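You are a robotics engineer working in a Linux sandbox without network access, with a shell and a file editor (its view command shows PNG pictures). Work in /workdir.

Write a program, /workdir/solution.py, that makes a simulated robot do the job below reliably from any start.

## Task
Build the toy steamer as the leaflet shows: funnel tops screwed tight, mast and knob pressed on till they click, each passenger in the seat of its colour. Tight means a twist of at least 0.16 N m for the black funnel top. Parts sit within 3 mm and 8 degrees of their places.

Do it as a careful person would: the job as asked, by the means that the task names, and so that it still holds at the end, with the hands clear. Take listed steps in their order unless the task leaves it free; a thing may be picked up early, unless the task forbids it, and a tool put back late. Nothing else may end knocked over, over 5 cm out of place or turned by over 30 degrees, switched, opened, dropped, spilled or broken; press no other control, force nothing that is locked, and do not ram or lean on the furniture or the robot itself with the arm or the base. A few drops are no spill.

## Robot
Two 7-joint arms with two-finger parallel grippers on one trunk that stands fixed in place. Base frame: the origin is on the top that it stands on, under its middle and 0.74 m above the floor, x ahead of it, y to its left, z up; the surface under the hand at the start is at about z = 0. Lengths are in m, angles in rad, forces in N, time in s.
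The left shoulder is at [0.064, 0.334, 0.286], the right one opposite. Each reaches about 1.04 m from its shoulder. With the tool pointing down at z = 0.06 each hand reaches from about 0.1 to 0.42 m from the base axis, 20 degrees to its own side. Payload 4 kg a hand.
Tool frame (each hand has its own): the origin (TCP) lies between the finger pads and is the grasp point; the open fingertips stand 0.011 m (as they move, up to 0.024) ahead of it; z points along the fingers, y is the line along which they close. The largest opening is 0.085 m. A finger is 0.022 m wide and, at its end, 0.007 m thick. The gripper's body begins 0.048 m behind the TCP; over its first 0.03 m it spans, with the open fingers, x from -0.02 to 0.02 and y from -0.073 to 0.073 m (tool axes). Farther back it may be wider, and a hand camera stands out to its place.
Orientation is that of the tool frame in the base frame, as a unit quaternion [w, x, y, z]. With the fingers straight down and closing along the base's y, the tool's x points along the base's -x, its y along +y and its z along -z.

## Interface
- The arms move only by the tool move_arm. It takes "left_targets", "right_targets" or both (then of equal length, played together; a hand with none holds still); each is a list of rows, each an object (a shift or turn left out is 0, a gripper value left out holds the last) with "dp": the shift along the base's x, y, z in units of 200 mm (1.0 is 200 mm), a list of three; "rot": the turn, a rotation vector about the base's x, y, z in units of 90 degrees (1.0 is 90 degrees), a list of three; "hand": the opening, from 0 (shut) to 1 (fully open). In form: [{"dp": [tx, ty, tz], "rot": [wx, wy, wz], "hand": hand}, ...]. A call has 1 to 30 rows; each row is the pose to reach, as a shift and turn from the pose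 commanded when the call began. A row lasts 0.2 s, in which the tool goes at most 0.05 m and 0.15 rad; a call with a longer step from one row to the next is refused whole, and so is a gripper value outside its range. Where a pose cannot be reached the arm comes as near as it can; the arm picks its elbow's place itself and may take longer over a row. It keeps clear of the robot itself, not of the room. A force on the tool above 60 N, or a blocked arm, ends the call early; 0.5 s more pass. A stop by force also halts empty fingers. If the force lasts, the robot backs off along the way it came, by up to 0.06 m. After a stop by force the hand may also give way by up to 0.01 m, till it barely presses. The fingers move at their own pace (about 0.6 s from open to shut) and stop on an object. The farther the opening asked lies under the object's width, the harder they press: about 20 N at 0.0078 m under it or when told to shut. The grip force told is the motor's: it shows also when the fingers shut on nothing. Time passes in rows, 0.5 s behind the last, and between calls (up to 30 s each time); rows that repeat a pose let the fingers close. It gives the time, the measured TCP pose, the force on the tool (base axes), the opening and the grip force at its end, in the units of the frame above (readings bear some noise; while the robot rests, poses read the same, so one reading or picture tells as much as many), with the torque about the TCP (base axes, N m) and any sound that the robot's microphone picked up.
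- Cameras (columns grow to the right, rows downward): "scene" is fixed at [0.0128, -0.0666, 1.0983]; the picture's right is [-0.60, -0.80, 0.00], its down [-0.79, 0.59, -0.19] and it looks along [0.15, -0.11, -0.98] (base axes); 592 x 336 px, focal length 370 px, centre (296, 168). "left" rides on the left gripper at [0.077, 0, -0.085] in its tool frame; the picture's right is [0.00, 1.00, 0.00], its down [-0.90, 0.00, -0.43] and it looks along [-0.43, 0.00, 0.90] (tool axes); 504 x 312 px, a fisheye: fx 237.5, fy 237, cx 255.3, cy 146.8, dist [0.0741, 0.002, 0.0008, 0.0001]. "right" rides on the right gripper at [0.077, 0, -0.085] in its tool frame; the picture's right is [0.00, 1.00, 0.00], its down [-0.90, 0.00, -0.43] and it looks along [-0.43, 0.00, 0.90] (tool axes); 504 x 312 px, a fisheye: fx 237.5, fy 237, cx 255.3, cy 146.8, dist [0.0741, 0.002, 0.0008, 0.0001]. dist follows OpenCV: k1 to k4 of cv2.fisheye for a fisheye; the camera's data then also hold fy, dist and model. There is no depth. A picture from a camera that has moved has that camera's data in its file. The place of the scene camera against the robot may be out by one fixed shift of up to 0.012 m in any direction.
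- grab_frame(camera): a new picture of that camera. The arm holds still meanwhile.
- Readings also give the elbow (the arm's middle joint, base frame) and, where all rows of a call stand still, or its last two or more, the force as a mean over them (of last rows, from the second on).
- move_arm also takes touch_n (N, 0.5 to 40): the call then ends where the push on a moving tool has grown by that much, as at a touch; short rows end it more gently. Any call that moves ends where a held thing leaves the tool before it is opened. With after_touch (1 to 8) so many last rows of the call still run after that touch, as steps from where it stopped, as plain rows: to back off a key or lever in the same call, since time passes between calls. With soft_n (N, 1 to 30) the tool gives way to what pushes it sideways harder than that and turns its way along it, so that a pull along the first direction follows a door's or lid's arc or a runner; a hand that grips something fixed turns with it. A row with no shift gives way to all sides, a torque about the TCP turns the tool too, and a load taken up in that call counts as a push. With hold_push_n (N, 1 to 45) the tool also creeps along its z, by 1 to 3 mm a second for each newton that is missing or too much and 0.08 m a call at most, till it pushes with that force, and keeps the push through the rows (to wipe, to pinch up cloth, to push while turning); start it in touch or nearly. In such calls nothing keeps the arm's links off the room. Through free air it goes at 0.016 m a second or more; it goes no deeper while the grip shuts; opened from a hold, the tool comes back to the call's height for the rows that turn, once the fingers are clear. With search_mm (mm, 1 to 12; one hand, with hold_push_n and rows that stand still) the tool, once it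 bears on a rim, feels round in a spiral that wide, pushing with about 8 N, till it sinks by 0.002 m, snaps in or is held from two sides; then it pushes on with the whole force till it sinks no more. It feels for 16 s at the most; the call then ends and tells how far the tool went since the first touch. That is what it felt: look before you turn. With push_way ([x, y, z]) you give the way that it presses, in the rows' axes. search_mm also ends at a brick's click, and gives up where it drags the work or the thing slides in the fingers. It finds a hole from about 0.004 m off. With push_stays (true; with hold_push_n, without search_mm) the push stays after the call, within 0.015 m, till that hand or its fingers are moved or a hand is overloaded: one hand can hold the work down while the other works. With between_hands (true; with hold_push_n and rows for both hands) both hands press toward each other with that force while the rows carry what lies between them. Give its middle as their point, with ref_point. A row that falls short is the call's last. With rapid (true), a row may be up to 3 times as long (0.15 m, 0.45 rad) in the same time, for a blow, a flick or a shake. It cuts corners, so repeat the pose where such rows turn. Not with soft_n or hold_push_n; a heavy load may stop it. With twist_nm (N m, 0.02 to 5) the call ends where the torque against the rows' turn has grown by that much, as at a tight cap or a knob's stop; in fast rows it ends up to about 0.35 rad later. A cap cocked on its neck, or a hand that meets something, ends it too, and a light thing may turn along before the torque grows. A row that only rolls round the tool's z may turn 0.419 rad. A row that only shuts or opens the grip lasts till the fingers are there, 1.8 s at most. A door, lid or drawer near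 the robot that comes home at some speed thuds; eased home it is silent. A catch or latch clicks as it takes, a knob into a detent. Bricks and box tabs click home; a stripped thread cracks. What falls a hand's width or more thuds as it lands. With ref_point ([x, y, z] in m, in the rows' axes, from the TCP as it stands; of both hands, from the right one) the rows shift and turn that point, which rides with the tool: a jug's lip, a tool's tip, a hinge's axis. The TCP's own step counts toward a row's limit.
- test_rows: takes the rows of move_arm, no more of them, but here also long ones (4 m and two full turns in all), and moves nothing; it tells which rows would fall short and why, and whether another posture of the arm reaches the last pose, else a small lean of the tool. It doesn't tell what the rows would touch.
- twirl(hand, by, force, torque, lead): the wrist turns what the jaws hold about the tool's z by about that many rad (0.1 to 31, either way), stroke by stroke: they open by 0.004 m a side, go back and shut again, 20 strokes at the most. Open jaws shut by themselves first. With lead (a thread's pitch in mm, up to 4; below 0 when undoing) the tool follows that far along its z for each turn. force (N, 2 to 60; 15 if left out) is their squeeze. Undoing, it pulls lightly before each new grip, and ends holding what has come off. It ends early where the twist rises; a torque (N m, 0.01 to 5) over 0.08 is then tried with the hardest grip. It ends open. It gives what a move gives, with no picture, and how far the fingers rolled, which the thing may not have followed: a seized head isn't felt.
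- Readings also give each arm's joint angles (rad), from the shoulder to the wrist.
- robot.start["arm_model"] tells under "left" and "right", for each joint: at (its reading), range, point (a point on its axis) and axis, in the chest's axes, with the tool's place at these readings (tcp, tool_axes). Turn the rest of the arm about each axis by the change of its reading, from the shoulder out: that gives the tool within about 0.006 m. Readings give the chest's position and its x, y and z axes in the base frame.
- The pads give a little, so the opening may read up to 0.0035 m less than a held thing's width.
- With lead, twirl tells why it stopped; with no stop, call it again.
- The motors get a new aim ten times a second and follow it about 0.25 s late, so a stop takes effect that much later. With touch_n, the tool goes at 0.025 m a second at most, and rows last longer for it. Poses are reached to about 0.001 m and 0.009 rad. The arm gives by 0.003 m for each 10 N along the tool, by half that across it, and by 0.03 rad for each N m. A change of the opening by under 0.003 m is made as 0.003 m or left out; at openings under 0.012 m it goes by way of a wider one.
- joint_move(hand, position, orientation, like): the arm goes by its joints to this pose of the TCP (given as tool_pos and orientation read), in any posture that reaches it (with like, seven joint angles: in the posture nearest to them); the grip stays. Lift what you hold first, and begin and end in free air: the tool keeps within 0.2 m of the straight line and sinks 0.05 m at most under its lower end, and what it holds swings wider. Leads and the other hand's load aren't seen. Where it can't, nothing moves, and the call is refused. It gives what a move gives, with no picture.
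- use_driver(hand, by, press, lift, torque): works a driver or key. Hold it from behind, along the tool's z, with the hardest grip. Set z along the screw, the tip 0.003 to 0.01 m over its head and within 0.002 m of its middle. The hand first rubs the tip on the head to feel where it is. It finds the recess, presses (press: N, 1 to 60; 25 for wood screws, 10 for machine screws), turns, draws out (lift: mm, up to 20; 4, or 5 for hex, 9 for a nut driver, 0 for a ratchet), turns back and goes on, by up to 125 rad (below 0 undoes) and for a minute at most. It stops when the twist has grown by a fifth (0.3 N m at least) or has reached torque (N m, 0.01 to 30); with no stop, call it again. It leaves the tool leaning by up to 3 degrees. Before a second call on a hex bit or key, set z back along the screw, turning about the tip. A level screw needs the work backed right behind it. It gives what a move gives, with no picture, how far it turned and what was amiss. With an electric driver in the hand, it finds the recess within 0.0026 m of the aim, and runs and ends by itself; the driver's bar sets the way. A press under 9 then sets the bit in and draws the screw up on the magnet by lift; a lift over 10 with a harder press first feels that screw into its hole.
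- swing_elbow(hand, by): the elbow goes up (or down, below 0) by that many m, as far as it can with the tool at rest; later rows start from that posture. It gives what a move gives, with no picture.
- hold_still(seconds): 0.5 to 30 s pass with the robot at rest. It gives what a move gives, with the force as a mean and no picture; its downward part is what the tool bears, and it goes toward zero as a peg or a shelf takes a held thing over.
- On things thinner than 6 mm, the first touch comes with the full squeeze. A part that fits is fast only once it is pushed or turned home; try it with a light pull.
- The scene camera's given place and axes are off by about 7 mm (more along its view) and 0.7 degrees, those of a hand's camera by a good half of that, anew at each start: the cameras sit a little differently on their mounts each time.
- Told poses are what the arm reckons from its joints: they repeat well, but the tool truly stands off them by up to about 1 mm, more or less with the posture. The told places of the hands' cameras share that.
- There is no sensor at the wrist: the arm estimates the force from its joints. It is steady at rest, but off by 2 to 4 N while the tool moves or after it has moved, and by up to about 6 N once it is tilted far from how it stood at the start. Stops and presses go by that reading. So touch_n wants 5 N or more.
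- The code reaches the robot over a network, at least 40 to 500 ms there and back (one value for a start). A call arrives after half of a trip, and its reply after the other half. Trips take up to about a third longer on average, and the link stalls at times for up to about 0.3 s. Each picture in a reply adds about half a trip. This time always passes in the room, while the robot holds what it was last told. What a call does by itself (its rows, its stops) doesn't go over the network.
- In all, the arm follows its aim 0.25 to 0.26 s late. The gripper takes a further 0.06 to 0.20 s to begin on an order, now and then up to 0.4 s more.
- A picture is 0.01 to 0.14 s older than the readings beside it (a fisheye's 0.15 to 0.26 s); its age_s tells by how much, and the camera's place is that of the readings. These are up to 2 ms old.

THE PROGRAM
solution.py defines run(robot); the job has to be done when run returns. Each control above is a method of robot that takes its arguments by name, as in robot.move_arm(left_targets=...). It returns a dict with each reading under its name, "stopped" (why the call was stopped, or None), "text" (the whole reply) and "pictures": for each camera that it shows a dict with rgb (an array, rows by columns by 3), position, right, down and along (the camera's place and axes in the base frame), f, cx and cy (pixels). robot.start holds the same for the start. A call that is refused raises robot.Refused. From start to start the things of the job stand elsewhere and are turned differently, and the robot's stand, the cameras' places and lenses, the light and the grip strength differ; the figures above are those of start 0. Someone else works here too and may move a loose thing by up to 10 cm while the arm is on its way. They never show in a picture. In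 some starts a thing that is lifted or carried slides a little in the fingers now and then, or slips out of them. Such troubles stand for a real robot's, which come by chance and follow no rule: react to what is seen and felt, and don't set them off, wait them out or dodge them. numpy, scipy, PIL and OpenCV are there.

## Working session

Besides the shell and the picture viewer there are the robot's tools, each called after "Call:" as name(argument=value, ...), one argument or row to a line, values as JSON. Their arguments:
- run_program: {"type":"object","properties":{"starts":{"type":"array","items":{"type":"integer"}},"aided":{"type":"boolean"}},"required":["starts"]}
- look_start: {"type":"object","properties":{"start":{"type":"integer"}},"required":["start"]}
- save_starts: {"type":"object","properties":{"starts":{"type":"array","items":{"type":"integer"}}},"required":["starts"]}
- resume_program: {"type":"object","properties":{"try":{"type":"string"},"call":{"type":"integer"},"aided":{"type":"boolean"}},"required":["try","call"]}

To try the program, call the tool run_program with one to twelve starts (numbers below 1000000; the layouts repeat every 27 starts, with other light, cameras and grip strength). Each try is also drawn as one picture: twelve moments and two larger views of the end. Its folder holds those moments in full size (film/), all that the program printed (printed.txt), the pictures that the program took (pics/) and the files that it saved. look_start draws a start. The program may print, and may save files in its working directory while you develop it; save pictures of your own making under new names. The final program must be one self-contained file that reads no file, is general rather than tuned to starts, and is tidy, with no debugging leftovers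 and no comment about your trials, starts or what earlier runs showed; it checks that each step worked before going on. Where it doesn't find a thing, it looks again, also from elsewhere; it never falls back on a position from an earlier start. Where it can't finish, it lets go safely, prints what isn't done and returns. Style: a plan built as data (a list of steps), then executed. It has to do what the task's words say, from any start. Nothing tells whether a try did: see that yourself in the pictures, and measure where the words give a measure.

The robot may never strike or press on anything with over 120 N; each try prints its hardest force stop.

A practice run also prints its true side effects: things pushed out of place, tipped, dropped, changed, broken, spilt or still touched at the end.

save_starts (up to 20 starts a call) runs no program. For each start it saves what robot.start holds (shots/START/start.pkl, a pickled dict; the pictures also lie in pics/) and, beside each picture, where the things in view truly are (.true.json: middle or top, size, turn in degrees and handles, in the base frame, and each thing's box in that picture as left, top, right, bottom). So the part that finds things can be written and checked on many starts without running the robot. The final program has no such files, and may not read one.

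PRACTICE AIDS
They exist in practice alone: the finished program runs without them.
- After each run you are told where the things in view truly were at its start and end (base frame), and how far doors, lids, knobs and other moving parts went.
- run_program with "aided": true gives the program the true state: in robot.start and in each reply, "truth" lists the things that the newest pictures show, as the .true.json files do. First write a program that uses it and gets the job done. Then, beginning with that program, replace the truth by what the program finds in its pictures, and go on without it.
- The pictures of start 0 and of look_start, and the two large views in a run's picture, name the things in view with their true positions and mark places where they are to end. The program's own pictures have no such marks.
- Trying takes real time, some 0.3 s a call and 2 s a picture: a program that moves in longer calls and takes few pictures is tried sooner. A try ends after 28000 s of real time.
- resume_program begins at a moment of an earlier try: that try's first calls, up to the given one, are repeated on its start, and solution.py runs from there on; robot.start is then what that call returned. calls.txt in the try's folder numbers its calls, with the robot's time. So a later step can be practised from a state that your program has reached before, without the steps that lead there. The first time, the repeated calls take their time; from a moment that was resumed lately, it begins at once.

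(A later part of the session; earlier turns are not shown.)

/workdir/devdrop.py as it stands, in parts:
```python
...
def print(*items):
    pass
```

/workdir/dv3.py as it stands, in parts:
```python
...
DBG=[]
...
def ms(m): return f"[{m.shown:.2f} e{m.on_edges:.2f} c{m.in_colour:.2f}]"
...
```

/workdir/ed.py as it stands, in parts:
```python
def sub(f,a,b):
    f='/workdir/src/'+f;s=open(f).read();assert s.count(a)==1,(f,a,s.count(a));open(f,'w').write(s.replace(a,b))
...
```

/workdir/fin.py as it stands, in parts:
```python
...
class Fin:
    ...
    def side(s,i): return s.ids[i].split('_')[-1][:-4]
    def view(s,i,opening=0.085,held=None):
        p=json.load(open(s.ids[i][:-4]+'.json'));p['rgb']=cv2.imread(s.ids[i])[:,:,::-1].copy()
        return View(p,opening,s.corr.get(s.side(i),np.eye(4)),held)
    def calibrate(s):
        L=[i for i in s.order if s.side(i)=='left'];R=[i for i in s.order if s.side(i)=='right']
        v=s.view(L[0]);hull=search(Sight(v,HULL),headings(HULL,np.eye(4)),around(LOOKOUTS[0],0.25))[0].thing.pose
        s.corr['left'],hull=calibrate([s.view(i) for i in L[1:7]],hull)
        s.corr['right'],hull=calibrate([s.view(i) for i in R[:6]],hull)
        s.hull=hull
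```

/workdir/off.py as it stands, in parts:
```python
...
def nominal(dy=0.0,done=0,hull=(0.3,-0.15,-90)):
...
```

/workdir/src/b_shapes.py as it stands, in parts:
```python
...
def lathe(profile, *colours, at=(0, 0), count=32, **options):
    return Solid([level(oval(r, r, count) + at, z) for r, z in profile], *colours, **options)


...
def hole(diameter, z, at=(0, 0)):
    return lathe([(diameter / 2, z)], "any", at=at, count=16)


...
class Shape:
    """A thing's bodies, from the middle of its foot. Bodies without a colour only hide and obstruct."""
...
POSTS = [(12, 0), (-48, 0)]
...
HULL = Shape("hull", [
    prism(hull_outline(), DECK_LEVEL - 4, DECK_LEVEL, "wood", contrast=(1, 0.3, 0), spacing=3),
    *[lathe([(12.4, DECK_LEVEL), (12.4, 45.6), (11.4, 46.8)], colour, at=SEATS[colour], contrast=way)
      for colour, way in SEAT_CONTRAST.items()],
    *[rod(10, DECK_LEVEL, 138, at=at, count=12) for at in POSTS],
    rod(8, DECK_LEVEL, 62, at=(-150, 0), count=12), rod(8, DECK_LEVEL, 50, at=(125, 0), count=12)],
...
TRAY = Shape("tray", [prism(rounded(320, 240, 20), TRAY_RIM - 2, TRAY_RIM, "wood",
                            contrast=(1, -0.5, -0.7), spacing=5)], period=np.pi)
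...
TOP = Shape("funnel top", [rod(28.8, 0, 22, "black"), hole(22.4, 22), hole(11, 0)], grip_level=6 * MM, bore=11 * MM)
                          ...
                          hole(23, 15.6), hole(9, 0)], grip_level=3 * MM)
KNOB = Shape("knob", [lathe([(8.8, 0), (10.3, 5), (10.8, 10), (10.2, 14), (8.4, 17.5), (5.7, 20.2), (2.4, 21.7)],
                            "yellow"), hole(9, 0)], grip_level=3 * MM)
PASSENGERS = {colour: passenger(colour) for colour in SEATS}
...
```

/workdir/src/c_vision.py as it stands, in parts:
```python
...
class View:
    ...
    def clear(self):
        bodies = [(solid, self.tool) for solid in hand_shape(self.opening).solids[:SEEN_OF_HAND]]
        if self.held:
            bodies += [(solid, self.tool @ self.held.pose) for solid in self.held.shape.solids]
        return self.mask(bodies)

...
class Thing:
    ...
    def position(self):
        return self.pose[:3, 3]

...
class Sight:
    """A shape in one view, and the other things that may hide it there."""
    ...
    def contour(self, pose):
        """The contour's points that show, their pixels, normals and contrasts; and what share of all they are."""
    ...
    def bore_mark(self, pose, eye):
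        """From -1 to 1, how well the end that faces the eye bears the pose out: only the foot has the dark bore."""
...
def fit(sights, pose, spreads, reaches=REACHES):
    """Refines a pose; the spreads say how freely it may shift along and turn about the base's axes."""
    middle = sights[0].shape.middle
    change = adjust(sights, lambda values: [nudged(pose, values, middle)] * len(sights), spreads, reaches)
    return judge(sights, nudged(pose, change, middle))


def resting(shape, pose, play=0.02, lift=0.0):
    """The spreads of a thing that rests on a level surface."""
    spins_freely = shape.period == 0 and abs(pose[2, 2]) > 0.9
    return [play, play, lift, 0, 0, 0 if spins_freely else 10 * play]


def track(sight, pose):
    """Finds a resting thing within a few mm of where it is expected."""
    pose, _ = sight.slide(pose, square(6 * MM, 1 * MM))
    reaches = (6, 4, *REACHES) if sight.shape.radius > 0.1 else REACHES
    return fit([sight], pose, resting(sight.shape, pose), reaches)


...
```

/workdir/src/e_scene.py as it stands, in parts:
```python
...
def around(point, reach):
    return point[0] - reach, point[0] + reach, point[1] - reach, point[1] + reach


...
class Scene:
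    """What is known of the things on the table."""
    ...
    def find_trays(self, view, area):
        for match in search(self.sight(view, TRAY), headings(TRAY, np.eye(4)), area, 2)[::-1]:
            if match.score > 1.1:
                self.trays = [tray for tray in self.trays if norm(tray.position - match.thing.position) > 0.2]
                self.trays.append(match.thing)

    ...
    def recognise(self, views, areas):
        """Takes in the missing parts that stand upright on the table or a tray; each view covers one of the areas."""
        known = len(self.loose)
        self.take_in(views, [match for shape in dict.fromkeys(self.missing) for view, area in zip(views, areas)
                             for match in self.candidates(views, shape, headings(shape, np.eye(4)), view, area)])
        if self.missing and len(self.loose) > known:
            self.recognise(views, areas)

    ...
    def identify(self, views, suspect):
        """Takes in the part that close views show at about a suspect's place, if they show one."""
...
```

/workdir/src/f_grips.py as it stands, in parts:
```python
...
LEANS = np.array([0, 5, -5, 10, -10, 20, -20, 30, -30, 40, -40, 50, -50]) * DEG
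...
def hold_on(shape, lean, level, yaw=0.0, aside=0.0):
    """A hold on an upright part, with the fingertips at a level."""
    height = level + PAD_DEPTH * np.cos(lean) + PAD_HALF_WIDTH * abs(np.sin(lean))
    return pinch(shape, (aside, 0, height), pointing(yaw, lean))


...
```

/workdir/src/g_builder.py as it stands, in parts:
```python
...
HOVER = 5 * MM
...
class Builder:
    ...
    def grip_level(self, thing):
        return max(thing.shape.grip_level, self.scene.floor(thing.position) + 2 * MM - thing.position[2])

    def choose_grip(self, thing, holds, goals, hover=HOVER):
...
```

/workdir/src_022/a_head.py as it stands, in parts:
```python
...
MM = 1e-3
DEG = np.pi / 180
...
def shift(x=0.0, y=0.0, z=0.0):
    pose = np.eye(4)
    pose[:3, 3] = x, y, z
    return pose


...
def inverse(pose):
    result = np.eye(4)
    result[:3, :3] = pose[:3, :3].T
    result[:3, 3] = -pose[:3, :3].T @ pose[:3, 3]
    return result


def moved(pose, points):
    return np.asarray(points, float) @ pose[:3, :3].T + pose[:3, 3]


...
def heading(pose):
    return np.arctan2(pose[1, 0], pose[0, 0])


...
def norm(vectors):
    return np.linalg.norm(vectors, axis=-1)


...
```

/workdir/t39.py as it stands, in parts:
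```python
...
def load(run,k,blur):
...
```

```bash
cd /workdir && cat t38.py && cat t27.py && cat off.py && cat fin.py
```

```text
exec(open('/workdir/fin.py').read())
def ends(v,pose):
    out=[]
    for z,n in ((0,-1),(22,1)):
        eye=moved(inverse(pose),v.camera[:3,3])
        c=unit(eye-[0,0,z*MM])[2]*n
        if c>0.3:
            a,b=(sample(v.hsv[2],v.project(moved(pose,level(oval(r,r,16),z)*MM))).mean()*255 for r in (2.5,8.5))
            out.append(('foot' if n<0 else 'head',round(float(c),2),round(float(a)),round(float(b))))
    return out
F=Fin('022_start89');F.calibrate()
S=Scene([(0.064,0.334),(0.064,-0.334)],[TOP]);S.hull=Thing(HULL,F.hull);S.trays=[Thing(TRAY,shift(0.34,-0.495))]
ims=[]
for i,o in ((440,.085),(443,.085),(448,.085),(453,.085),(458,.085),(463,.085),(468,.053),(472,.053),(494,.053),(498,.053),(521,.053),(525,.053),(582,.053),(586,.053),(643,.053),(703,.085),(708,.053)):
    v=F.view(i,o)
    ray=v.camera[:3,:3]@[0,0,1];p=v.camera[:3,3]-ray*v.camera[2,3]/ray[2]
    ms_=best_first(S.at_rest([v],TOP,around(p,0.12)))
    if ms_:
        m=ms_[0];print(i,m.thing.middle*1000,round(m.thing.pose[2,2],1),ms(m),ends(v,m.thing.pose));ims.append(overlay(Sight(v,TOP),m.thing.pose,N=200))
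    else: print(i,'none')
for run,i0 in (('021_start39',484),('021_start43',520)):
    R=Run(run);ids=[i for i in R.frames if i>i0][:4]
    vs=[R.view(i) for i in ids]
    p=np.array([.37,-.459,0]) if i0==484 else np.array([.416,-.36,0])
    m=best_first(S.at_rest(vs,TOP,around(p,0.04)))[0]
    print(run,m.thing.middle*1000,round(m.thing.pose[2,2],1),ms(m),[ends(v,m.thing.pose) for v in vs]);ims+=[overlay(Sight(v,TOP),m.thing.pose,N=200) for v in vs]
mosaic(ims,6,'/workdir/v/a.png',1)
# kinematic Monte Carlo of fetch(): part at random rest/place; counts regrasps.  args: seed N mode(up|any) [steps]
exec(open('off.py').read())
import sys
rng=np.random.default_rng(int(sys.argv[1]));N=int(sys.argv[2]);mode=sys.argv[3];KS=eval(sys.argv[4]) if len(sys.argv)>4 else list(range(20))
def take(self,thing,grip): self.scene.loose.remove(thing);grip.arm.held=Thing(thing.shape,inverse(grip.hold));self.n.append(grip.arm.side[0])
def set_down(self,arm,goal):
    g=shift(*rng.normal(0,0.002,2),-moved(goal,arm.held.shape.corners)[:,2].min())@goal;self.scene.loose.append(Thing(arm.held.shape,g));arm.held=None;self.n[-1]+='%d'%round(np.arccos(g[2,2].clip(-1,1))/DEG)
def shove(self,th):
    p=best_push(self.arms,th,self.scene,self.shunned)
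    if p:
        self.n.append('push');m=th.middle+p[2]*(p[3]-RUN_UP)
        if th.on_edge: th.pose=shift(*m[:2],self.scene.floor(m))@turn(z=heading(th.pose))
        else: th.pose=shift(*p[2]*(p[3]-RUN_UP))@th.pose
        raise Lost('',m)
Builder.shove=shove;Builder.take=take;Builder.set_down=set_down
n=ok=0;T=[]
while n<N:
    k=int(rng.choice(KS));B,plan=nominal(rng.choice([-0.05,0,0.05]),done=k,hull=(rng.uniform(0.3,0.315),rng.uniform(-0.18,-0.15),rng.uniform(-93,-87)));S=B.scene;st=plan[k];th=S.loose[0];sh=th.shape;B.n=[]
    RS=rests(sh);RS=[r for j,r in enumerate(RS) if not (j==1 and sh in (BOAT,SALOON,DECK)) and not (r[2,2]<-0.9 and sh in (MAST,KNOB)) and not (j==2 and sh is DECK)]
    r=RS[0] if mode=='up' or len(RS)==1 else RS[rng.integers(1,len(RS))]
    sh_=rng.uniform(0,1)*(mode!='up');a=rng.uniform(0,2*np.pi);xy=(1-sh_)*th.position[:2]+sh_*S.hull.position[:2]+rng.uniform(0.03,0.1)*np.array([np.cos(a),np.sin(a)])
    th.pose=shift(*xy,S.floor(xy))@turn(z=rng.uniform(-np.pi,np.pi))@r
    pts=moved(raised(th.pose,0.003),sh.cloud)
    if S.obstacles(without=th).room(pts)<0.0005: continue
    for o in S.loose[1:]:
        if o.shape is sh: S.loose.remove(o);S.parts.remove(sh)
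    n+=1;t0=time.time()
    res='FAIL'
    for _ in range(4):
        try: B.fetch(st);res='ok';ok+=1;break
        except Lost: pass
        except Trouble as e: break
    T.append(time.time()-t0)
    if res!='ok' or len(B.n)>4 or 'push' in B.n and not r[2,2]**2<0.1 or T[-1]>60: print(res,k,sh.name,((xy-[0,S.trays[0].position[1]-0.195])*1000).round(),'t%d'%round(np.arccos(r[2,2].clip(-1,1))/DEG),'room %.0f'%(1000*S.obstacles(without=th).room(pts)),B.n,round(T[-1]),flush=True)
print(ok,'of',n,'time',np.mean(T).round(1),np.max(T).round(1))
# offline harness: nominal scene + arms, no robot
exec(open('/workdir/dv3.py').read())
_start=pickle.load(open('/workdir/shots/25/start.pkl','rb'))
class FakeRobot:
    start=_start
    class Refused(Exception): pass
R90=turn(z=-np.pi/2)
def nominal(dy=0.0,done=0,hull=(0.3,-0.15,-90)):
    plan=leaflet_plan(SEATS);B=Builder(FakeRobot(),[s.part for s in plan]);S=B.scene;B.seats=SEATS
    P=lambda x,y,z=5:shift(x*MM,y*MM+dy,z*MM)@R90
    S.hull=Thing(HULL,shift(hull[0],hull[1]+dy)@turn(z=hull[2]*DEG))
    S.trays=[Thing(TRAY,shift(0.34,y+dy)) for y in (0.195,-0.495)]
    S.fixtures.append(Thing(LEAFLET,shift(0.571,-0.15+dy)))
    L=[(BOAT,292,124),(BOAT,292,207),(SALOON,455,195),(DECK,370,195,13),(CABIN,292,277),(WHEELHOUSE,452,-423),(FUNNEL,225,195),(FUNNEL,225,267),(BAND,304,-423),(BAND,378,-423),(TOP,378,-495),(TOP,452,-495),(BUOY,225,123),(MAST,452,-567),(BASKET,378,-567),(KNOB,304,-495),
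       (PASSENGERS['blue'],230,-567),(PASSENGERS['purple'],230,-495),(PASSENGERS['yellow'],230,-423),(PASSENGERS['green'],304,-567)]
    for k,(st,l) in enumerate(zip(plan,L)):
        assert st.part is l[0]
        if k<done: S.mounted.append(Thing(st.part,S.hull.pose@st.seat))
        else: S.loose.append(Thing(l[0],P(*l[1:])))
    for a in B.arms: a.aim=a.measured=a.rest;a.joints=a.posture(a.rest)
    return B,plan
exec(open('/workdir/dv3.py').read())
import json
class Fin:
    def __init__(s,run):
        s.dir=f'/workdir/runs/{run}'
        s.ids={int(f.split('/')[-1].split('_')[0]):f for f in glob.glob(s.dir+'/pics/*.png') if not f.split('/')[-1].startswith('000_')}
        s.order=sorted(s.ids); s.corr={}
    def side(s,i): return s.ids[i].split('_')[-1][:-4]
    def view(s,i,opening=0.085,held=None):
        p=json.load(open(s.ids[i][:-4]+'.json'));p['rgb']=cv2.imread(s.ids[i])[:,:,::-1].copy()
        return View(p,opening,s.corr.get(s.side(i),np.eye(4)),held)
    def calibrate(s):
        L=[i for i in s.order if s.side(i)=='left'];R=[i for i in s.order if s.side(i)=='right']
        v=s.view(L[0]);hull=search(Sight(v,HULL),headings(HULL,np.eye(4)),around(LOOKOUTS[0],0.25))[0].thing.pose
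        s.corr['left'],hull=calibrate([s.view(i) for i in L[1:7]],hull)
        s.corr['right'],hull=calibrate([s.view(i) for i in R[:6]],hull)
        s.hull=hull
```

```bash
cd /workdir && cat t43.py t45.py t44.py && cat t39.py && cat dv3.py && ls runs
```

```text
exec(open('/workdir/dv3.py').read())
from scipy.optimize import minimize
def knob(r0,zc,R,H,rb=4.4,zn=None):
    a=np.array([-35,-12,12,35,55,75])*DEG
    prof=[(r0,0)]+[(R*np.cos(t),zc+(H-zc if t>0 else R)*np.sin(t)/(np.sin(75*DEG) if t>0 else 1)) for t in a]
    return Shape('knob',[lathe(prof,'yellow'),hole(2*rb,0)],bore=9*MM)
cases=[]
for run,i,p in (('024_start12',754,(287.3,-356.5,11)),('024_start89',738,(298.5,-423.5,16)),('024_start89',779,(265.4,-394.2,16)),('024_start14',880,(292.1,-413.2,16)),('021_start49',823,(207.7,-345.7,11)),('021_start52',764,(206.5,-232.1,11)),('021_start52',832,(371.4,-84.9,11))):
    R=Run(run);cases.append(([R.view(j) for j in R.frames if j<=i][-4:],np.array(p)*MM))
ups=[]
for run,i,p in (('024_start23',885,(303.8,-444.4)),('021_start27',642,(303.8,-494.7))):
    R=Run(run);ups.append(([R.view(j) for j in R.frames if j<=i][-4:],shift(*np.array([*p,5])*MM)))
if __name__=='__main__':
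    K=knob(7,12,11,22.5)
    poses=[];ims=[]
    for vs,p in cases:
        S=[Sight(v,K) for v in vs]
        M=best_first(fit_freely(S,[(judge(S,shift(*p)@a).score,shift(*p)@a) for a in slants(K)],(20,6)))
        m=M[0];print(round(np.arccos(m.thing.pose[2,2])/DEG),m.thing.middle*1000,ms(m));poses.append(m.thing.pose);ims+=[overlay(s,m.thing.pose,N=150) for s in S]
    pickle.dump(poses,open('/tmp/kp.pkl','wb'))
    mosaic(ims,8,'/workdir/v/a.png',1)
src=open('/workdir/t43.py').read().split("if __name__")[0];exec(src)
poses=pickle.load(open('/tmp/kp.pkl','rb'))
def knob(r0,zc,R,H):
    a=np.array([-28,-8,14,36,56,76])*DEG
    prof=[(r0-1.2,0),(r0,.9)]+[(R*np.cos(t),zc+(H-zc if t>0 else R)*np.sin(t)/(np.sin(76*DEG) if t>0 else 1)) for t in a]
    return Shape('knob',[lathe(prof,'yellow'),hole(8.8,0)],bore=9*MM)
def ev(K,show=False):
    a=[fit([Sight(v,K) for v in vs],P,[.003]*3+[.15]*3,(3,3,2,1.5,1.5)) for (vs,_),P in zip(cases,poses)]
    b=[fit([Sight(v,K) for v in vs],P,resting(K,P)) for vs,P in ups]
    if show: print([(round(np.arccos(m.thing.pose[2,2])/DEG),round(moved(m.thing.pose,K.corners)[:,2].min()*1000,1),ms(m)) for m in a+b])
    return np.mean([m.on_edges for m in a]),np.mean([m.on_edges for m in b])
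print('old',np.round(ev(KNOB),3))
res=[]
for r0,zc,R,H in product((6.8,7.6,8.4),(10.5,11.3,12.1),(10.6,10.9),(21.2,21.8,22.4)):
    e=ev(knob(r0,zc,R,H));res.append((round(sum(e),3),np.round(e,2).tolist(),r0,zc,R,H))
res.sort(reverse=True)
for r in res[:6]: print(r)
K=knob(*res[0][2:]);ev(K,True);print((K.solids[0].rings[:,0,[0,2]]*1000).round(1).tolist())
src=open('/workdir/t43.py').read().split("if __name__")[0];exec(src)
K=knob(7,12,11,22.5)
def att(d):
    d=unit(d);return turn(z=np.arctan2(d[1],d[0]))@turn(y=np.arccos(d[2]))
n=600;k=np.arange(n)+.5;z=1-2*k/n;ph=k*2.39996;D=np.c_[np.sqrt(1-z*z)*np.cos(ph),np.sqrt(1-z*z)*np.sin(ph),z]
poses=[];ims=[]
for vs,p in cases[:6]:
    S=[Sight(v,K) for v in vs];best=[]
    for d in D:
        for r in (12,14):
            P=shift(*p)@att(d)@shift(z=-r*MM)
            best.append((sum(max(0,s.bore_mark(P,moved(inverse(P),s.view.camera[:3,3]))) for s in S),r,P))
    best.sort(key=lambda e:-e[0]);top=[e for e in best if e[0]>=best[0][0]-1e-6]
    d=unit(np.mean([e[2][:3,2] for e in top],0));P=shift(*p)@att(d)@shift(z=-np.mean([e[1] for e in top])*MM)
    m=fit(S,P,[.003]*3+[.1]*3);print(round(best[0][0],2),len(top),np.mean([e[1] for e in top]),round(np.arccos(d[2])/DEG),'->',round(np.arccos(m.thing.pose[2,2])/DEG),m.thing.middle*1000,ms(m))
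    poses.append(m.thing.pose);ims+=[overlay(s,m.thing.pose,N=150) for s in S]
pickle.dump(poses,open('/tmp/kp.pkl','wb'))
mosaic(ims,8,'/workdir/v/a.png',1)
import os;os.environ['OMP_NUM_THREADS']=os.environ['OPENBLAS_NUM_THREADS']='1'
exec(open('/workdir/dv3.py').read())
cv2.setNumThreads(1)
from multiprocessing import Pool
PARTS=[s.part for s in leaflet_plan(SEATS)];BY={s.name:s for s in PARTS}
def cases(run):
    R=Run(run);ex=[(int(l.split()[0]),l) for l in R.dbg if 'EXAM' in l]
    return [(run,k) for k in range(len(ex)-1)]
def load(run,k,blur):
    R=Run(run);ex=[(int(l.split()[0]),l) for l in R.dbg if 'EXAM' in l]
    (a,l),(b,_)=ex[k],ex[k+1]
    name=l.split('EXAM ')[1].split(' |')[0];pose=np.eye(4);pose[:3]=np.array(l.split('|')[1].split(),float).reshape(3,4)
    D=pickle.load(open(R.dir+'/scene.pkl','rb'))
    S=Scene([(0.064,0.334),(0.064,-0.334)],PARTS);S.hull=Thing(HULL,D['hull']);S.trays=[Thing(TRAY,p) for p in D['trays']]
    S.fixtures+=[Thing(LEAFLET,p) for p in D['fixtures'][3:]]
    S.loose=[Thing(BY[n],p) for n,p in D['loose'] if norm((p-pose)[:3,3])>1e-3]
    vs=[R.view(i) for i in R.frames if a<i<=b]
    if blur:
        for v in vs: v.rgb=cv2.GaussianBlur(v.rgb,(0,0),blur)
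    return S,vs,Thing(BY[name],pose)
def one(arg):
    run,k,blur=arg
    S,vs,t=load(run,k,blur)
    if len(vs)<2: return f"{run} {t.shape.name} views {len(vs)}"
    lv=S.at_rest(vs,t.shape,around(t.middle,0.04))
    up=max([m.score for m in lv if m.thing.upright],default=0);ot=max([(m.score,round(m.thing.pose[2,2],1)) for m in lv if not m.thing.upright],default=(0,0))
    n=len(S.loose);DBG.clear();S.identify(vs,t)
    got=S.loose[n:] 
    d=[x for x in DBG if x[0]=='identify'][0]
    res='MISSED' if not got else 'ok' if got[0].upright and norm(got[0].middle-t.middle)<3*MM else f'WRONG tilt {np.arccos(got[0].pose[2,2].clip(-1,1))/DEG:.0f} d {norm(got[0].middle-t.middle)*1000:.1f}'
    return f"{t.shape.name:17s} {run[4:]:8s} b{blur} v{len(vs)} up {up:.2f} other {ot[0]:.2f}@{ot[1]} margin {up-ot[0]:.2f} {res}"+(f" aslant {d[-2]:.0f} {d[-1].score:.2f}" if len(d)>4 else '')
if __name__=='__main__':
    args=[(r,k,b) for run in sorted(glob.glob('runs/023_*')) for r,k in cases(run.split('/')[-1]) for b in (0,1.0)]
    with Pool(os.cpu_count()) as P: out=P.map(one,args,1)
    open('/tmp/t39.txt','w').write('\n'.join(sorted(out)))
    print(len(out))
    for l in sorted(out):
        if ' ok' not in l or float(l.split('margin ')[1].split()[0])<0.08: print(l)
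import pickle,sys,time,glob,re
import numpy as np
exec(''.join(open(f).read() for f in sorted(glob.glob('/workdir/src/*.py'))))
from cam import mosaic,save
np.set_printoptions(precision=2,suppress=True,linewidth=190)
DBG=[]
def dbg(*a): DBG.append(a)
def ms(m): return f"[{m.shown:.2f} e{m.on_edges:.2f} c{m.in_colour:.2f}]"
class Run:
    def __init__(s,run):
        s.dir=f'/workdir/runs/{run}';s.log=pickle.load(open(s.dir+'/log.pkl','rb'));s.dbg=open(s.dir+'/dbg.txt').read().split('\n')
        fs=sorted(glob.glob(s.dir+'/pics/*.png'),key=lambda f:int(f.split('/')[-1].split('_')[0]));fs=[f for f in fs if not f.split('/')[-1].startswith('000_')]
        s.frames=[i for i,l in enumerate(s.log) if l[0]=='grab_frame'];s.files=dict(zip(s.frames,fs));s.corr={}
        for l in s.dbg:
            m=re.match(r' *\d+ calibrated (\w+) \[(.*?)\] \[(.*?)\]',l)
            if m: s.corr[m[1]]=shift(*np.array(m[2].split(),float)*MM)@turn(*np.array(m[3].split(),float)*MM)
    def rgb(s,i): return cv2.imread(s.files[i])[:,:,::-1].copy()
    def view(s,i,held=None):
        n,a,r=s.log[i];h=a['camera'];p=dict(r['pictures'][h]);p['rgb']=s.rgb(i);last=s.log[i-1][2]
        v=View(p,last[h+'_grip_width'],s.corr.get(h,np.eye(4)),held);v.side=h;v.truth=r.get('truth');v.rep=last;return v
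    def show(s,ids,nc=3,sc=1): mosaic([s.rgb(i) for i in ids],nc,'/workdir/v/a.png',sc,labels=ids)
def overlay(sight,pose,size=None,N=300):
    v=sight.view;P,px,n,c,_=sight.contour(pose)
    allp=v.project(moved(pose,sight.shape.corners));ctr=(allp.min(0)+allp.max(0))/2
    half=(allp.max(0)-allp.min(0)).max()/2+8 if size is None else size/2
    s=N/(2*half);M=np.array([[s,0,N/2-s*ctr[0]],[0,s,N/2-s*ctr[1]]])
    im=cv2.warpAffine(v.rgb,M,(N,N),flags=cv2.INTER_CUBIC).clip(0,255).astype(np.uint8)
    for p in px: cv2.circle(im,tuple(np.round((M@[*p,1])*8).astype(int).tolist()),8,(255,0,255),-1,cv2.LINE_AA,3)
    return im
NAMES={'orange lifeboat':BOAT,'white saloon block':SALOON,'blue upper deck':DECK,'tall wheelhouse':WHEELHOUSE,'low yellow cabin':CABIN,'red funnel':FUNNEL,'white funnel band':BAND,'green lookout basket':BASKET,**{c+' peg passenger':p for c,p in PASSENGERS.items()}}
def held_truth(v):
    for x in v.truth:
        if x['name'] in NAMES and norm(np.array(x['centre'])-v.tool[:3,3])<0.04 and x['tilt']<2:
            sh=NAMES[x['name']];return Thing(sh,shift(*(np.array(x['centre'])-sh.middle))@turn(z=x['yaw']*DEG))
NAMES.update({'striped lifebuoy':BUOY,'black funnel top':TOP,'wooden mast':MAST,'yellow knob':KNOB})
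def truth_scene(truth,hull=None):
    S=Scene([(0.064,0.334),(0.064,-0.334)],[])
    for x in truth:
        if 'hull' in x['name']: S.hull=Thing(HULL,shift(*x['centre'][:2])@turn(z=x['yaw']*DEG))
        elif x['name'] in NAMES and x['tilt']<3:
            sh=NAMES[x['name']];S.loose.append(Thing(sh,shift(*(np.array(x['centre'])-sh.middle))@turn(z=x['yaw']*DEG)));S.parts.append(sh)
    return S
002_start1
004_start0
005_start25
006_start25
007_start25
008_start25
009_start25
010_start25
011_start25
012_start1
012_start11
012_start14
012_start17
012_start20
012_start3
012_start5
012_start8
013_start25
013_start3
014_start25
015_start1
015_start14
015_start20
015_start25
015_start3
015_start8
016_start1
016_start25
016_start3
016_start8
017_start1
017_start11
017_start14
017_start20
017_start25
017_start3
017_start5
017_start8
018_start0
018_start11
018_start2
018_start4
018_start5
018_start6
019_start10
019_start12
019_start13
019_start15
019_start16
019_start18
019_start19
019_start21
019_start22
019_start23
019_start7
019_start9
020_start10
020_start11
020_start17
020_start18
020_start19
020_start2
020_start21
020_start24
020_start26
020_start4
020_start5
020_start9
021_start27
021_start30
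021_start34
021_start39
021_start40
021_start42
021_start43
021_start49
021_start50
021_start51
021_start52
021_start53
022_start60
022_start63
022_start66
022_start69
022_start72
022_start75
022_start78
022_start82
022_start85
022_start89
022_start92
022_start98
023_start13
023_start16
023_start22
023_start25
023_start7
023_start89
024_start12
024_start14
024_start16
024_start23
024_start25
024_start89
```

```bash
cd /workdir && cat > t46.py <<'EOF'
# bore_mark on upright tops (loose and mounted) over all views of the 022 runs
import os;os.environ['OMP_NUM_THREADS']=os.environ['OPENBLAS_NUM_THREADS']='1'
exec(open('/workdir/fin.py').read())
cv2.setNumThreads(1)
from multiprocessing import Pool
def one(run):
    F=Fin(run);F.calibrate();out=[]
    R=[i for i in F.order if F.side(i)=='right']
    S=Scene([(0.064,0.334),(0.064,-0.334)],[TOP,TOP]);S.hull=Thing(HULL,F.hull)
    S.find_trays(F.view(R[0]),around(F.hull[:3,3],0.45))
    vs=[F.view(i) for i in R[6:8]]
    tray=min(S.trays,key=lambda t:t.position[1])
    S.recognise(vs,[around(tray.position,0.2)]*2)
    for t in S.loose:
        marks=[]
        for i in R[6:]:
            v=F.view(i,0.053 if i not in R[6:8] else 0.085);s=Sight(v,TOP)
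            if s.contour(t.pose)[-1]<0.5: continue
            m=fit([s],t.pose,resting(TOP,t.pose))
            if m.on_edges>0.7:
                P=m.thing.pose;marks.append((round(float(s.bore_mark(P,moved(inverse(P),v.camera[:3,3]))),1),round(float(m.score),2)))
        out.append((run,'loose',(t.position*1000).round().tolist(),len(marks),'worst mark',min(marks),'worst score',min(m[1] for m in marks)))
    for post in POSTS:
        marks=[]
        for i in F.order[-60:]:
            v=F.view(i,0.04);hs=Sight(v,HULL)
            P=F.hull@shift(post[0]*MM,post[1]*MM,0.124);s=Sight(v,TOP)
            if s.contour(P)[-1]<0.5: continue
            m=track(s,P)
            if m.on_edges>0.7:
                P=m.thing.pose;marks.append((round(float(s.bore_mark(P,moved(inverse(P),v.camera[:3,3]))),1),round(float(m.in_colour),2)))
        out.append((run,'mounted',post,len(marks),'worst',min(marks,default=None),'worst colour',min((m[1] for m in marks),default=None)))
    return out
if __name__=='__main__':
    with Pool(2) as P:
        for o in P.imap(one,[r.split('/')[-1] for r in sorted(glob.glob('runs/022_*'))]):
            for l in o: print(*l,flush=True)
EOF
time timeout 560 python t46.py
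```

```text
022_start60 loose [452.0, -495.0, 5.0] 16 worst mark (-0.0, 1.24) worst score 1.24
022_start60 loose [378.0, -494.0, 5.0] 15 worst mark (0.0, 1.24) worst score 1.24
022_start60 mounted (12, 0) 11 worst (-0.0, 0.98) worst colour 0.98
022_start60 mounted (-48, 0) 10 worst (0.0, 0.97) worst colour 0.97
022_start63 loose [377.0, -493.0, 5.0] 24 worst mark (-0.0, 1.26) worst score 1.26
022_start63 loose [451.0, -495.0, 5.0] 26 worst mark (0.0, 1.19) worst score 1.19
022_start63 mounted (12, 0) 11 worst (-0.0, 0.63) worst colour 0.63
022_start63 mounted (-48, 0) 9 worst (-0.0, 0.7) worst colour 0.7
022_start66 loose [451.0, -494.0, 5.0] 17 worst mark (-0.0, 1.31) worst score 1.31
022_start66 loose [377.0, -494.0, 5.0] 14 worst mark (-0.0, 1.31) worst score 1.31
022_start66 mounted (12, 0) 11 worst (-0.0, 1.0) worst colour 1.0
022_start66 mounted (-48, 0) 11 worst (-0.0, 1.0) worst colour 1.0
022_start69 loose [452.0, -494.0, 5.0] 17 worst mark (-0.0, 1.25) worst score 1.25
022_start69 loose [378.0, -493.0, 5.0] 14 worst mark (-0.0, 1.3) worst score 1.3
022_start69 mounted (12, 0) 11 worst (-0.0, 1.0) worst colour 1.0
022_start69 mounted (-48, 0) 9 worst (-0.0, 1.0) worst colour 1.0
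022_start72 loose [452.0, -544.0, 5.0] 13 worst mark (-0.0, 1.3) worst score 1.3
022_start72 loose [378.0, -543.0, 5.0] 16 worst mark (-0.0, 1.31) worst score 1.31
022_start72 mounted (12, 0) 12 worst (-0.0, 1.0) worst colour 1.0
022_start72 mounted (-48, 0) 10 worst (-0.0, 1.0) worst colour 1.0
022_start75 loose [451.0, -495.0, 5.0] 21 worst mark (-0.0, 1.26) worst score 1.26
022_start75 loose [377.0, -494.0, 5.0] 16 worst mark (-0.0, 1.29) worst score 1.29
022_start75 mounted (12, 0) 10 worst (-0.0, 0.99) worst colour 0.99
022_start75 mounted (-48, 0) 9 worst (-0.0, 0.98) worst colour 0.98
022_start78 loose [451.0, -546.0, 5.0] 19 worst mark (-0.0, 1.3) worst score 1.3
022_start78 loose [376.0, -545.0, 5.0] 16 worst mark (-0.0, 1.29) worst score 1.29
022_start78 mounted (12, 0) 10 worst (-0.0, 0.96) worst colour 0.96
022_start78 mounted (-48, 0) 10 worst (-0.0, 0.97) worst colour 0.97
022_start82 loose [453.0, -495.0, 5.0] 19 worst mark (-0.0, 1.22) worst score 1.22
022_start82 loose [380.0, -496.0, 5.0] 13 worst mark (-0.0, 1.2) worst score 1.2
022_start82 mounted (12, 0) 11 worst (-0.0, 1.0) worst colour 1.0
022_start82 mounted (-48, 0) 11 worst (-0.0, 0.98) worst colour 0.98
022_start85 loose [452.0, -496.0, 5.0] 17 worst mark (-0.0, 1.33) worst score 1.33
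022_start85 loose [377.0, -495.0, 5.0] 15 worst mark (-0.0, 1.34) worst score 1.34
022_start85 mounted (12, 0) 11 worst (-0.0, 0.9) worst colour 0.9
022_start85 mounted (-48, 0) 10 worst (-0.0, 0.82) worst colour 0.82
022_start89 loose [452.0, -494.0, 5.0] 14 worst mark (-0.0, 1.12) worst score 1.12
022_start89 loose [378.0, -493.0, 5.0] 11 worst mark (-0.0, 1.13) worst score 1.13
022_start89 mounted (12, 0) 35 worst (-0.0, 0.83) worst colour 0.83
022_start89 mounted (-48, 0) 0 worst None worst colour None
022_start92 loose [451.0, -494.0, 5.0] 18 worst mark (-0.0, 1.19) worst score 1.19
022_start92 loose [376.0, -493.0, 5.0] 11 worst mark (-0.0, 1.3) worst score 1.3
022_start92 mounted (12, 0) 11 worst (-0.0, 1.0) worst colour 1.0
022_start92 mounted (-48, 0) 10 worst (-0.0, 0.99) worst colour 0.99
022_start98 loose [450.0, -496.0, 5.0] 14 worst mark (-0.0, 1.21) worst score 1.21
022_start98 loose [376.0, -495.0, 5.0] 11 worst mark (-0.0, 1.26) worst score 1.26
022_start98 mounted (12, 0) 7 worst (-0.0, 0.96) worst colour 0.96
022_start98 mounted (-48, 0) 7 worst (-0.0, 0.97) worst colour 0.97
real	0m53.178s
user	1m40.194s
sys	0m2.921s
```

```bash
cd /workdir && cat > t47.py <<'EOF'
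# nominal plan: chosen grip + cost per step, new hand model vs. the 022 one
import os,sys;os.environ['OMP_NUM_THREADS']=os.environ['OPENBLAS_NUM_THREADS']='1'
src=open('/workdir/dv3.py').read().replace('/workdir/src/','/workdir/'+sys.argv[1]+'/')
exec(src);exec(open('/workdir/off.py').read().replace("exec(open('/workdir/dv3.py').read())",''))
for dy,hull in ((0,(0.3,-0.15,-90)),(0.05,(0.31,-0.17,-93)),(-0.05,(0.3,-0.15,-87))):
  for k in range(20):
    B,plan=nominal(dy,done=k,hull=hull);S=B.scene;st=plan[k];th=S.loose[0]
    leans=LEANS[:1] if st.finish=='screw' else LEANS
    g=B.choose_grip(th,[hold_on(th.shape,l,B.grip_level(th)) for l in leans],[S.hull.pose@st.seat],st.travel+HOVER)
    if g:
        T=g.goal@g.hold
        print(dy,k,th.shape.name,g.arm.side,'lean %.0f yaw %.0f open %.0f cost %.2f'%(np.arccos(-T[2,2].clip(-1,1))/DEG,heading(T)/DEG,g.opening*1000,g.cost))
    else: print(dy,k,th.shape.name,'NONE')
EOF
(python t47.py src > /tmp/n.txt &  python t47.py src_022 > /tmp/o.txt; wait); diff /tmp/o.txt /tmp/n.txt; grep -c NONE /tmp/n.txt; time python t38.py 2>&1 | cut -c1-200
```

```text
3
440 [ 469.04 -448.55   16.  ] 1.0 [1.00 e0.79 c1.00] [('head', 0.98, 108, 108)]
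443 [ 468.98 -447.52   16.  ] 1.0 [1.00 e0.84 c1.00] [('head', 1.0, 96, 95)]
448 [ 467.72 -447.2    16.  ] 1.0 [1.00 e0.70 c0.99] [('head', 0.77, 96, 84)]
453 [ 468.89 -447.25   16.  ] 1.0 [1.00 e0.77 c0.96] [('head', 0.77, 85, 77)]
458 [ 468.59 -446.23   16.  ] 1.0 [1.00 e0.71 c0.99] [('head', 0.77, 109, 99)]
463 [ 466.48 -446.05   16.  ] 1.0 [1.00 e0.68 c0.91] [('head', 0.77, 63, 58)]
468 none
472 [ 464.79 -447.28   16.  ] -1.0 [1.00 e0.67 c0.97] []
494 none
498 [415.77 -79.38  14.4 ] 0.0 [1.00 e0.89 c1.50] [('foot', 0.75, 1, 17)]
521 [420.88 -74.14  11.  ] -1.0 [1.00 e0.94 c1.34] [('foot', 0.92, 4, 105)]
525 [420.18 -74.41  11.  ] -1.0 [1.00 e0.91 c0.82] [('foot', 0.84, 3, 80)]
582 [ 200.48 -114.64   11.  ] -1.0 [1.00 e0.90 c0.88] [('foot', 0.92, 8, 85)]
586 [ 200.35 -114.68   11.  ] -1.0 [1.00 e0.88 c1.50] [('foot', 0.85, 1, 46)]
643 [ 199.98 -115.04   11.  ] -1.0 [1.00 e0.91 c1.09] [('foot', 0.93, 9, 93)]
703 [ 200.28 -115.28   11.  ] -1.0 [1.00 e0.94 c1.11] [('foot', 0.93, 10, 96)]
708 [ 200.25 -115.35   11.  ] -1.0 [1.00 e0.90 c0.89] [('foot', 0.85, 3, 69)]
021_start39 [ 368.91 -459.43   16.  ] 1.0 [1.00 e0.81 c0.96] [[('head', 0.78, 72, 62)], [('head', 0.78, 69, 60)], [('head', 0.78, 98, 86)], [('head', 0.78, 51, 44)]]
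021_start43 [ 416.68 -360.26   14.4 ] 0.0 [1.00 e0.80 c1.04] [[('foot', 0.6, 2, 33)], [], [('head', 0.61, 28, 26)], []]
real	0m19.577s
user	0m22.158s
sys	0m0.284s
```

```bash
cd /workdir && grep NONE /tmp/n.txt; head -20 /tmp/n.txt; cat > t48.py <<'EOF'
import os;os.environ['OMP_NUM_THREADS']=os.environ['OPENBLAS_NUM_THREADS']='1'
src=open('/workdir/t43.py').read().split("if __name__")[0];exec(src)
cv2.setNumThreads(1)
poses=pickle.load(open('/tmp/kp.pkl','rb'))
def mk(prof): return Shape('knob',[lathe(prof,'yellow'),hole(9,0)],bore=9*MM)
def ev(K,show=False):
    a=[fit([Sight(v,K) for v in vs],P,[.003]*3+[.15]*3,(3,3,2,1.5,1.5)) for (vs,_),P in zip(cases,poses)]
    b=[fit([Sight(v,K) for v in vs],P,resting(K,P)) for vs,P in ups]
    if show: print([(round(np.arccos(m.thing.pose[2,2])/DEG),round(moved(m.thing.pose,K.corners)[:,2].min()*1000,1),ms(m)) for m in a+b])
    return np.round([np.mean([m.on_edges for m in a]),np.mean([m.on_edges for m in b])],3)
up=[(10.8,10),(10.2,14),(8.4,17.5),(5.7,20.2),(2.4,21.7)]
for low in ([(8.8,0),(10.3,5)],[(7.4,0),(8.9,1),(10.3,5)],[(7.2,0),(8.4,.9),(10.1,5)],[(6.6,0),(7.8,.9),(9.9,5)],[(7.2,0),(8.4,.9),(9.6,4),(10.4,7)],[(7.8,0),(10.1,5)],[(8.3,0),(10.2,5)]):
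    print(low,ev(mk(low+up),True))
EOF
time python t48.py
```

```text
0 19 green passenger NONE
0.05 19 green passenger NONE
-0.05 19 green passenger NONE
0 0 lifeboat left lean 0 yaw -90 open 43 cost 1.77
0 1 lifeboat left lean 0 yaw -90 open 43 cost 2.14
0 2 saloon left lean 0 yaw -90 open 78 cost 2.23
0 3 upper deck left lean 0 yaw -90 open 82 cost 2.22
0 4 cabin left lean 5 yaw 90 open 65 cost 1.69
0 5 wheelhouse right lean 5 yaw 90 open 65 cost 0.23
0 6 funnel left lean 10 yaw -60 open 53 cost 0.41
0 7 funnel left lean 20 yaw -60 open 53 cost 0.90
0 8 funnel band right lean 5 yaw 30 open 54 cost 0.11
0 9 funnel band right lean 0 yaw 45 open 54 cost 0.03
0 10 funnel top right lean 0 yaw 30 open 53 cost 0.00
0 11 funnel top right lean 0 yaw 45 open 53 cost 0.07
0 12 lifebuoy left lean 20 yaw 75 open 58 cost 1.61
0 13 mast right lean 5 yaw 15 open 40 cost 0.20
0 14 basket right lean 0 yaw 15 open 52 cost 0.01
0 15 knob right lean 0 yaw 0 open 46 cost 0.10
0 16 blue passenger right lean 5 yaw 15 open 42 cost 1.88
0 17 purple passenger right lean 10 yaw 165 open 42 cost 2.40
0 18 yellow passenger right lean 10 yaw -15 open 42 cost 3.08
0 19 green passenger NONE
[(147, np.float64(0.3), '[1.00 e0.87 c1.47]'), (119, np.float64(5.5), '[1.00 e0.72 c1.08]'), (99, np.float64(5.4), '[1.00 e0.73 c0.96]'), (100, np.float64(5.1), '[1.00 e0.80 c0.83]'), (76, np.float64(-0.7), '[1.00 e0.66 c0.81]'), (89, np.float64(0.3), '[1.00 e0.88 c1.16]'), (0, np.float64(5.0), '[1.00 e0.96 c0.85]'), (0, np.float64(5.0), '[1.00 e0.96 c0.98]')]
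[(8.8, 0), (10.3, 5)] [0.78 0.96]
[(150, np.float64(-0.1), '[1.00 e0.98 c1.50]'), (119, np.float64(5.4), '[1.00 e0.78 c1.05]'), (101, np.float64(5.2), '[1.00 e0.80 c0.98]'), (98, np.float64(5.3), '[1.00 e0.93 c0.87]'), (79, np.float64(-0.5), '[1.00 e0.77 c0.82]'), (91, np.float64(0.3), '[1.00 e0.98 c1.16]'), (0, np.float64(5.0), '[1.00 e0.96 c0.86]'), (0, np.float64(5.0), '[1.00 e0.98 c0.99]')]
[(7.4, 0), (8.9, 1), (10.3, 5)] [0.87 0.97]
[(150, np.float64(0.1), '[1.00 e0.95 c1.50]'), (119, np.float64(5.5), '[1.00 e0.77 c1.03]'), (100, np.float64(5.3), '[1.00 e0.80 c0.99]'), (99, np.float64(5.3), '[1.00 e0.93 c0.88]'), (80, np.float64(-0.2), '[1.00 e0.77 c0.84]'), (91, np.float64(0.3), '[1.00 e0.97 c1.16]'), (0, np.float64(5.0), '[1.00 e0.94 c0.86]'), (0, np.float64(5.0), '[1.00 e0.95 c0.99]')]
[(7.2, 0), (8.4, 0.9), (10.1, 5)] [0.87 0.95]
[(150, np.float64(0.1), '[1.00 e0.90 c1.49]'), (117, np.float64(5.8), '[1.00 e0.75 c1.06]'), (100, np.float64(5.5), '[1.00 e0.81 c1.00]'), (99, np.float64(5.5), '[1.00 e0.92 c0.88]'), (86, np.float64(0.2), '[1.00 e0.66 c0.83]'), (91, np.float64(0.3), '[1.00 e0.95 c1.16]'), (0, np.float64(5.0), '[1.00 e0.87 c0.86]'), (0, np.float64(5.0), '[1.00 e0.89 c0.99]')]
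[(6.6, 0), (7.8, 0.9), (9.9, 5)] [0.83 0.88]
[(150, np.float64(0.1), '[1.00 e0.95 c1.50]'), (117, np.float64(5.6), '[1.00 e0.74 c1.02]'), (101, np.float64(5.1), '[1.00 e0.81 c0.98]'), (99, np.float64(5.4), '[1.00 e0.91 c0.88]'), (80, np.float64(-0.1), '[1.00 e0.75 c0.80]'), (91, np.float64(0.3), '[1.00 e0.97 c1.16]'), (0, np.float64(5.0), '[1.00 e0.93 c0.86]'), (0, np.float64(5.0), '[1.00 e0.92 c0.98]')]
[(7.2, 0), (8.4, 0.9), (9.6, 4), (10.4, 7)] [0.86 0.93]
[(148, np.float64(0.1), '[1.00 e0.86 c1.47]'), (116, np.float64(5.7), '[1.00 e0.70 c1.03]'), (92, np.float64(5.1), '[1.00 e0.84 c0.93]'), (98, np.float64(5.2), '[1.00 e0.85 c0.83]'), (76, np.float64(-0.3), '[1.00 e0.73 c0.84]'), (94, np.float64(0.3), '[1.00 e0.89 c1.18]'), (0, np.float64(5.0), '[1.00 e0.92 c0.86]'), (0, np.float64(5.0), '[1.00 e0.94 c0.99]')]
[(7.8, 0), (10.1, 5)] [0.81 0.93]
[(148, np.float64(0.2), '[1.00 e0.89 c1.48]'), (115, np.float64(5.8), '[1.00 e0.72 c1.02]'), (88, np.float64(5.2), '[1.00 e0.80 c0.89]'), (101, np.float64(5.1), '[1.00 e0.82 c0.84]'), (76, np.float64(-0.5), '[1.00 e0.66 c0.83]'), (91, np.float64(0.3), '[1.00 e0.90 c1.17]'), (0, np.float64(5.0), '[1.00 e0.96 c0.86]'), (0, np.float64(5.0), '[1.00 e0.98 c0.99]')]
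[(8.3, 0), (10.2, 5)] [0.8  0.97]
real	0m11.873s
user	0m11.076s
sys	0m0.602s
```

```bash
cd /workdir && python - <<'EOF'
from ed import *
sub('b_shapes.py','''KNOB = Shape("knob", [lathe([(8.8, 0), (10.3, 5), (10.8, 10), (10.2, 14), (8.4, 17.5), (5.7, 20.2), (2.4, 21.7)],
                            "yellow"), hole(9, 0)], grip_level=3 * MM)''','''KNOB = Shape("knob", [lathe([(7.4, 0), (8.9, 1), (10.3, 5), (10.8, 10), (10.2, 14), (8.4, 17.5), (5.7, 20.2),
                             (2.4, 21.7)], "yellow"), hole(9, 0)], grip_level=3 * MM, bore=9 * MM)''')
EOF
sed -e 's/\[TOP,TOP\]/[KNOB]/; s/TOP/KNOB/g; s/for post in POSTS/for post in [(125,0)]/; s/0\.124/0.1497/; s/0\.053/0.046/' t46.py > t49.py && time timeout 560 python t49.py
```

```text
022_start60 loose [305.0, -494.0, 5.0] 34 worst mark (0.0, 1.25) worst score 1.25
022_start60 mounted (125, 0) 2 worst (-0.0, 0.15) worst colour 0.15
022_start63 loose [303.0, -494.0, 5.0] 41 worst mark (-0.0, 1.4) worst score 1.4
022_start63 mounted (125, 0) 3 worst (0.0, 0.97) worst colour 0.97
022_start66 loose [304.0, -494.0, 5.0] 34 worst mark (0.0, 1.08) worst score 1.08
022_start66 mounted (125, 0) 1 worst (-0.0, 1.0) worst colour 1.0
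022_start69 loose [304.0, -494.0, 5.0] 35 worst mark (-0.0, 1.07) worst score 1.07
022_start69 mounted (125, 0) 2 worst (0.0, 0.88) worst colour 0.88
022_start72 loose [305.0, -545.0, 5.0] 41 worst mark (0.0, 1.08) worst score 1.08
022_start72 mounted (125, 0) 1 worst (-0.0, 1.0) worst colour 1.0
022_start75 loose [304.0, -494.0, 5.0] 36 worst mark (-0.0, 1.26) worst score 1.26
022_start75 mounted (125, 0) 5 worst (0.0, 0.73) worst colour 0.73
022_start78 loose [303.0, -545.0, 5.0] 40 worst mark (-0.0, 1.32) worst score 1.32
022_start78 mounted (125, 0) 3 worst (0.0, 0.68) worst colour 0.68
022_start82 loose [305.0, -495.0, 5.0] 34 worst mark (-0.0, 1.35) worst score 1.35
022_start82 mounted (125, 0) 1 worst (-0.0, 1.0) worst colour 1.0
022_start85 loose [304.0, -496.0, 5.0] 34 worst mark (0.0, 0.93) worst score 0.93
022_start85 mounted (125, 0) 1 worst (-0.0, 0.99) worst colour 0.99
022_start89 loose [305.0, -495.0, 5.0] 27 worst mark (-0.0, 1.09) worst score 1.09
022_start89 mounted (125, 0) 0 worst None worst colour None
022_start92 loose [303.0, -494.0, 5.0] 32 worst mark (-0.0, 1.24) worst score 1.24
022_start92 mounted (125, 0) 2 worst (-0.0, 0.22) worst colour 0.22
022_start98 loose [303.0, -495.0, 5.0] 35 worst mark (-0.0, 1.2) worst score 1.2
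022_start98 mounted (125, 0) 2 worst (0.0, 0.98) worst colour 0.98
real	0m35.527s
user	1m7.797s
sys	0m2.278s
```

```bash
cd /workdir && cat > t50.py <<'EOF'
# identify() on tumbled knobs
import os;os.environ['OMP_NUM_THREADS']=os.environ['OPENBLAS_NUM_THREADS']='1'
src=open('/workdir/t43.py').read().split("if __name__")[0];exec(src)
cv2.setNumThreads(1)
poses=pickle.load(open('/tmp/kp.pkl','rb'))
true=[fit([Sight(v,KNOB) for v in vs],P,[.003]*3+[.15]*3,(3,3,2,1.5,1.5)) for (vs,_),P in zip(cases,poses)]
allc=[(vs,m.thing.pose,m) for (vs,_),m in zip(cases,true)]+[(vs,P,None) for vs,P in ups]
for vs,P,m in allc:
    S=Scene([(0.064,0.334),(0.064,-0.334)],[KNOB]);S.hull=Thing(HULL,shift(0.3,0.6))
    z=moved(P,KNOB.corners)[:,2].min()
    if z>0.003: S.trays=[Thing(TRAY,shift(*P[:2,3]))]
    mid=moved(P,KNOB.middle);DBG.clear();t0=time.time()
    S.identify(vs,Thing(KNOB,shift(*(mid-KNOB.middle+[0.002,-0.002,0]))))
    if S.loose:
        g=S.loose[0];print('true tilt %.0f'%(np.arccos(P[2,2].clip(-1,1))/DEG),m and round(m.score,2),'got tilt %.0f'%(np.arccos(g.pose[2,2].clip(-1,1))/DEG),'axis err %.0f'%(np.arccos((g.pose[:3,2]@P[:3,2]).clip(-1,1))/DEG),'d %.1f'%(1000*norm(g.middle-mid)),[round(x.score,2) for x in DBG[-1] if isinstance(x,Match)],round(time.time()-t0))
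    else: print('missed')
EOF
time python t50.py
```

```text
true tilt 150 1.88 got tilt 38 axis err 170 d 3.0 [np.float64(1.45)] 7
true tilt 119 1.41 got tilt 118 axis err 1 d 0.1 [np.float64(1.41)] 7
true tilt 101 1.39 got tilt 99 axis err 3 d 0.2 [np.float64(1.42)] 7
true tilt 98 1.45 got tilt 90 axis err 8 d 0.1 [np.float64(1.46)] 7
true tilt 79 1.26 got tilt 90 axis err 44 d 0.3 [np.float64(1.53)] 7
true tilt 91 1.68 got tilt 90 axis err 1 d 0.3 [np.float64(1.67)] 7
true tilt 0 None got tilt 0 axis err 0 d 0.1 [np.float64(1.48)] 7
true tilt 0 None got tilt 0 axis err 0 d 0.1 [np.float64(1.57)] 7
real	1m4.062s
user	1m3.800s
sys	0m0.232s
```

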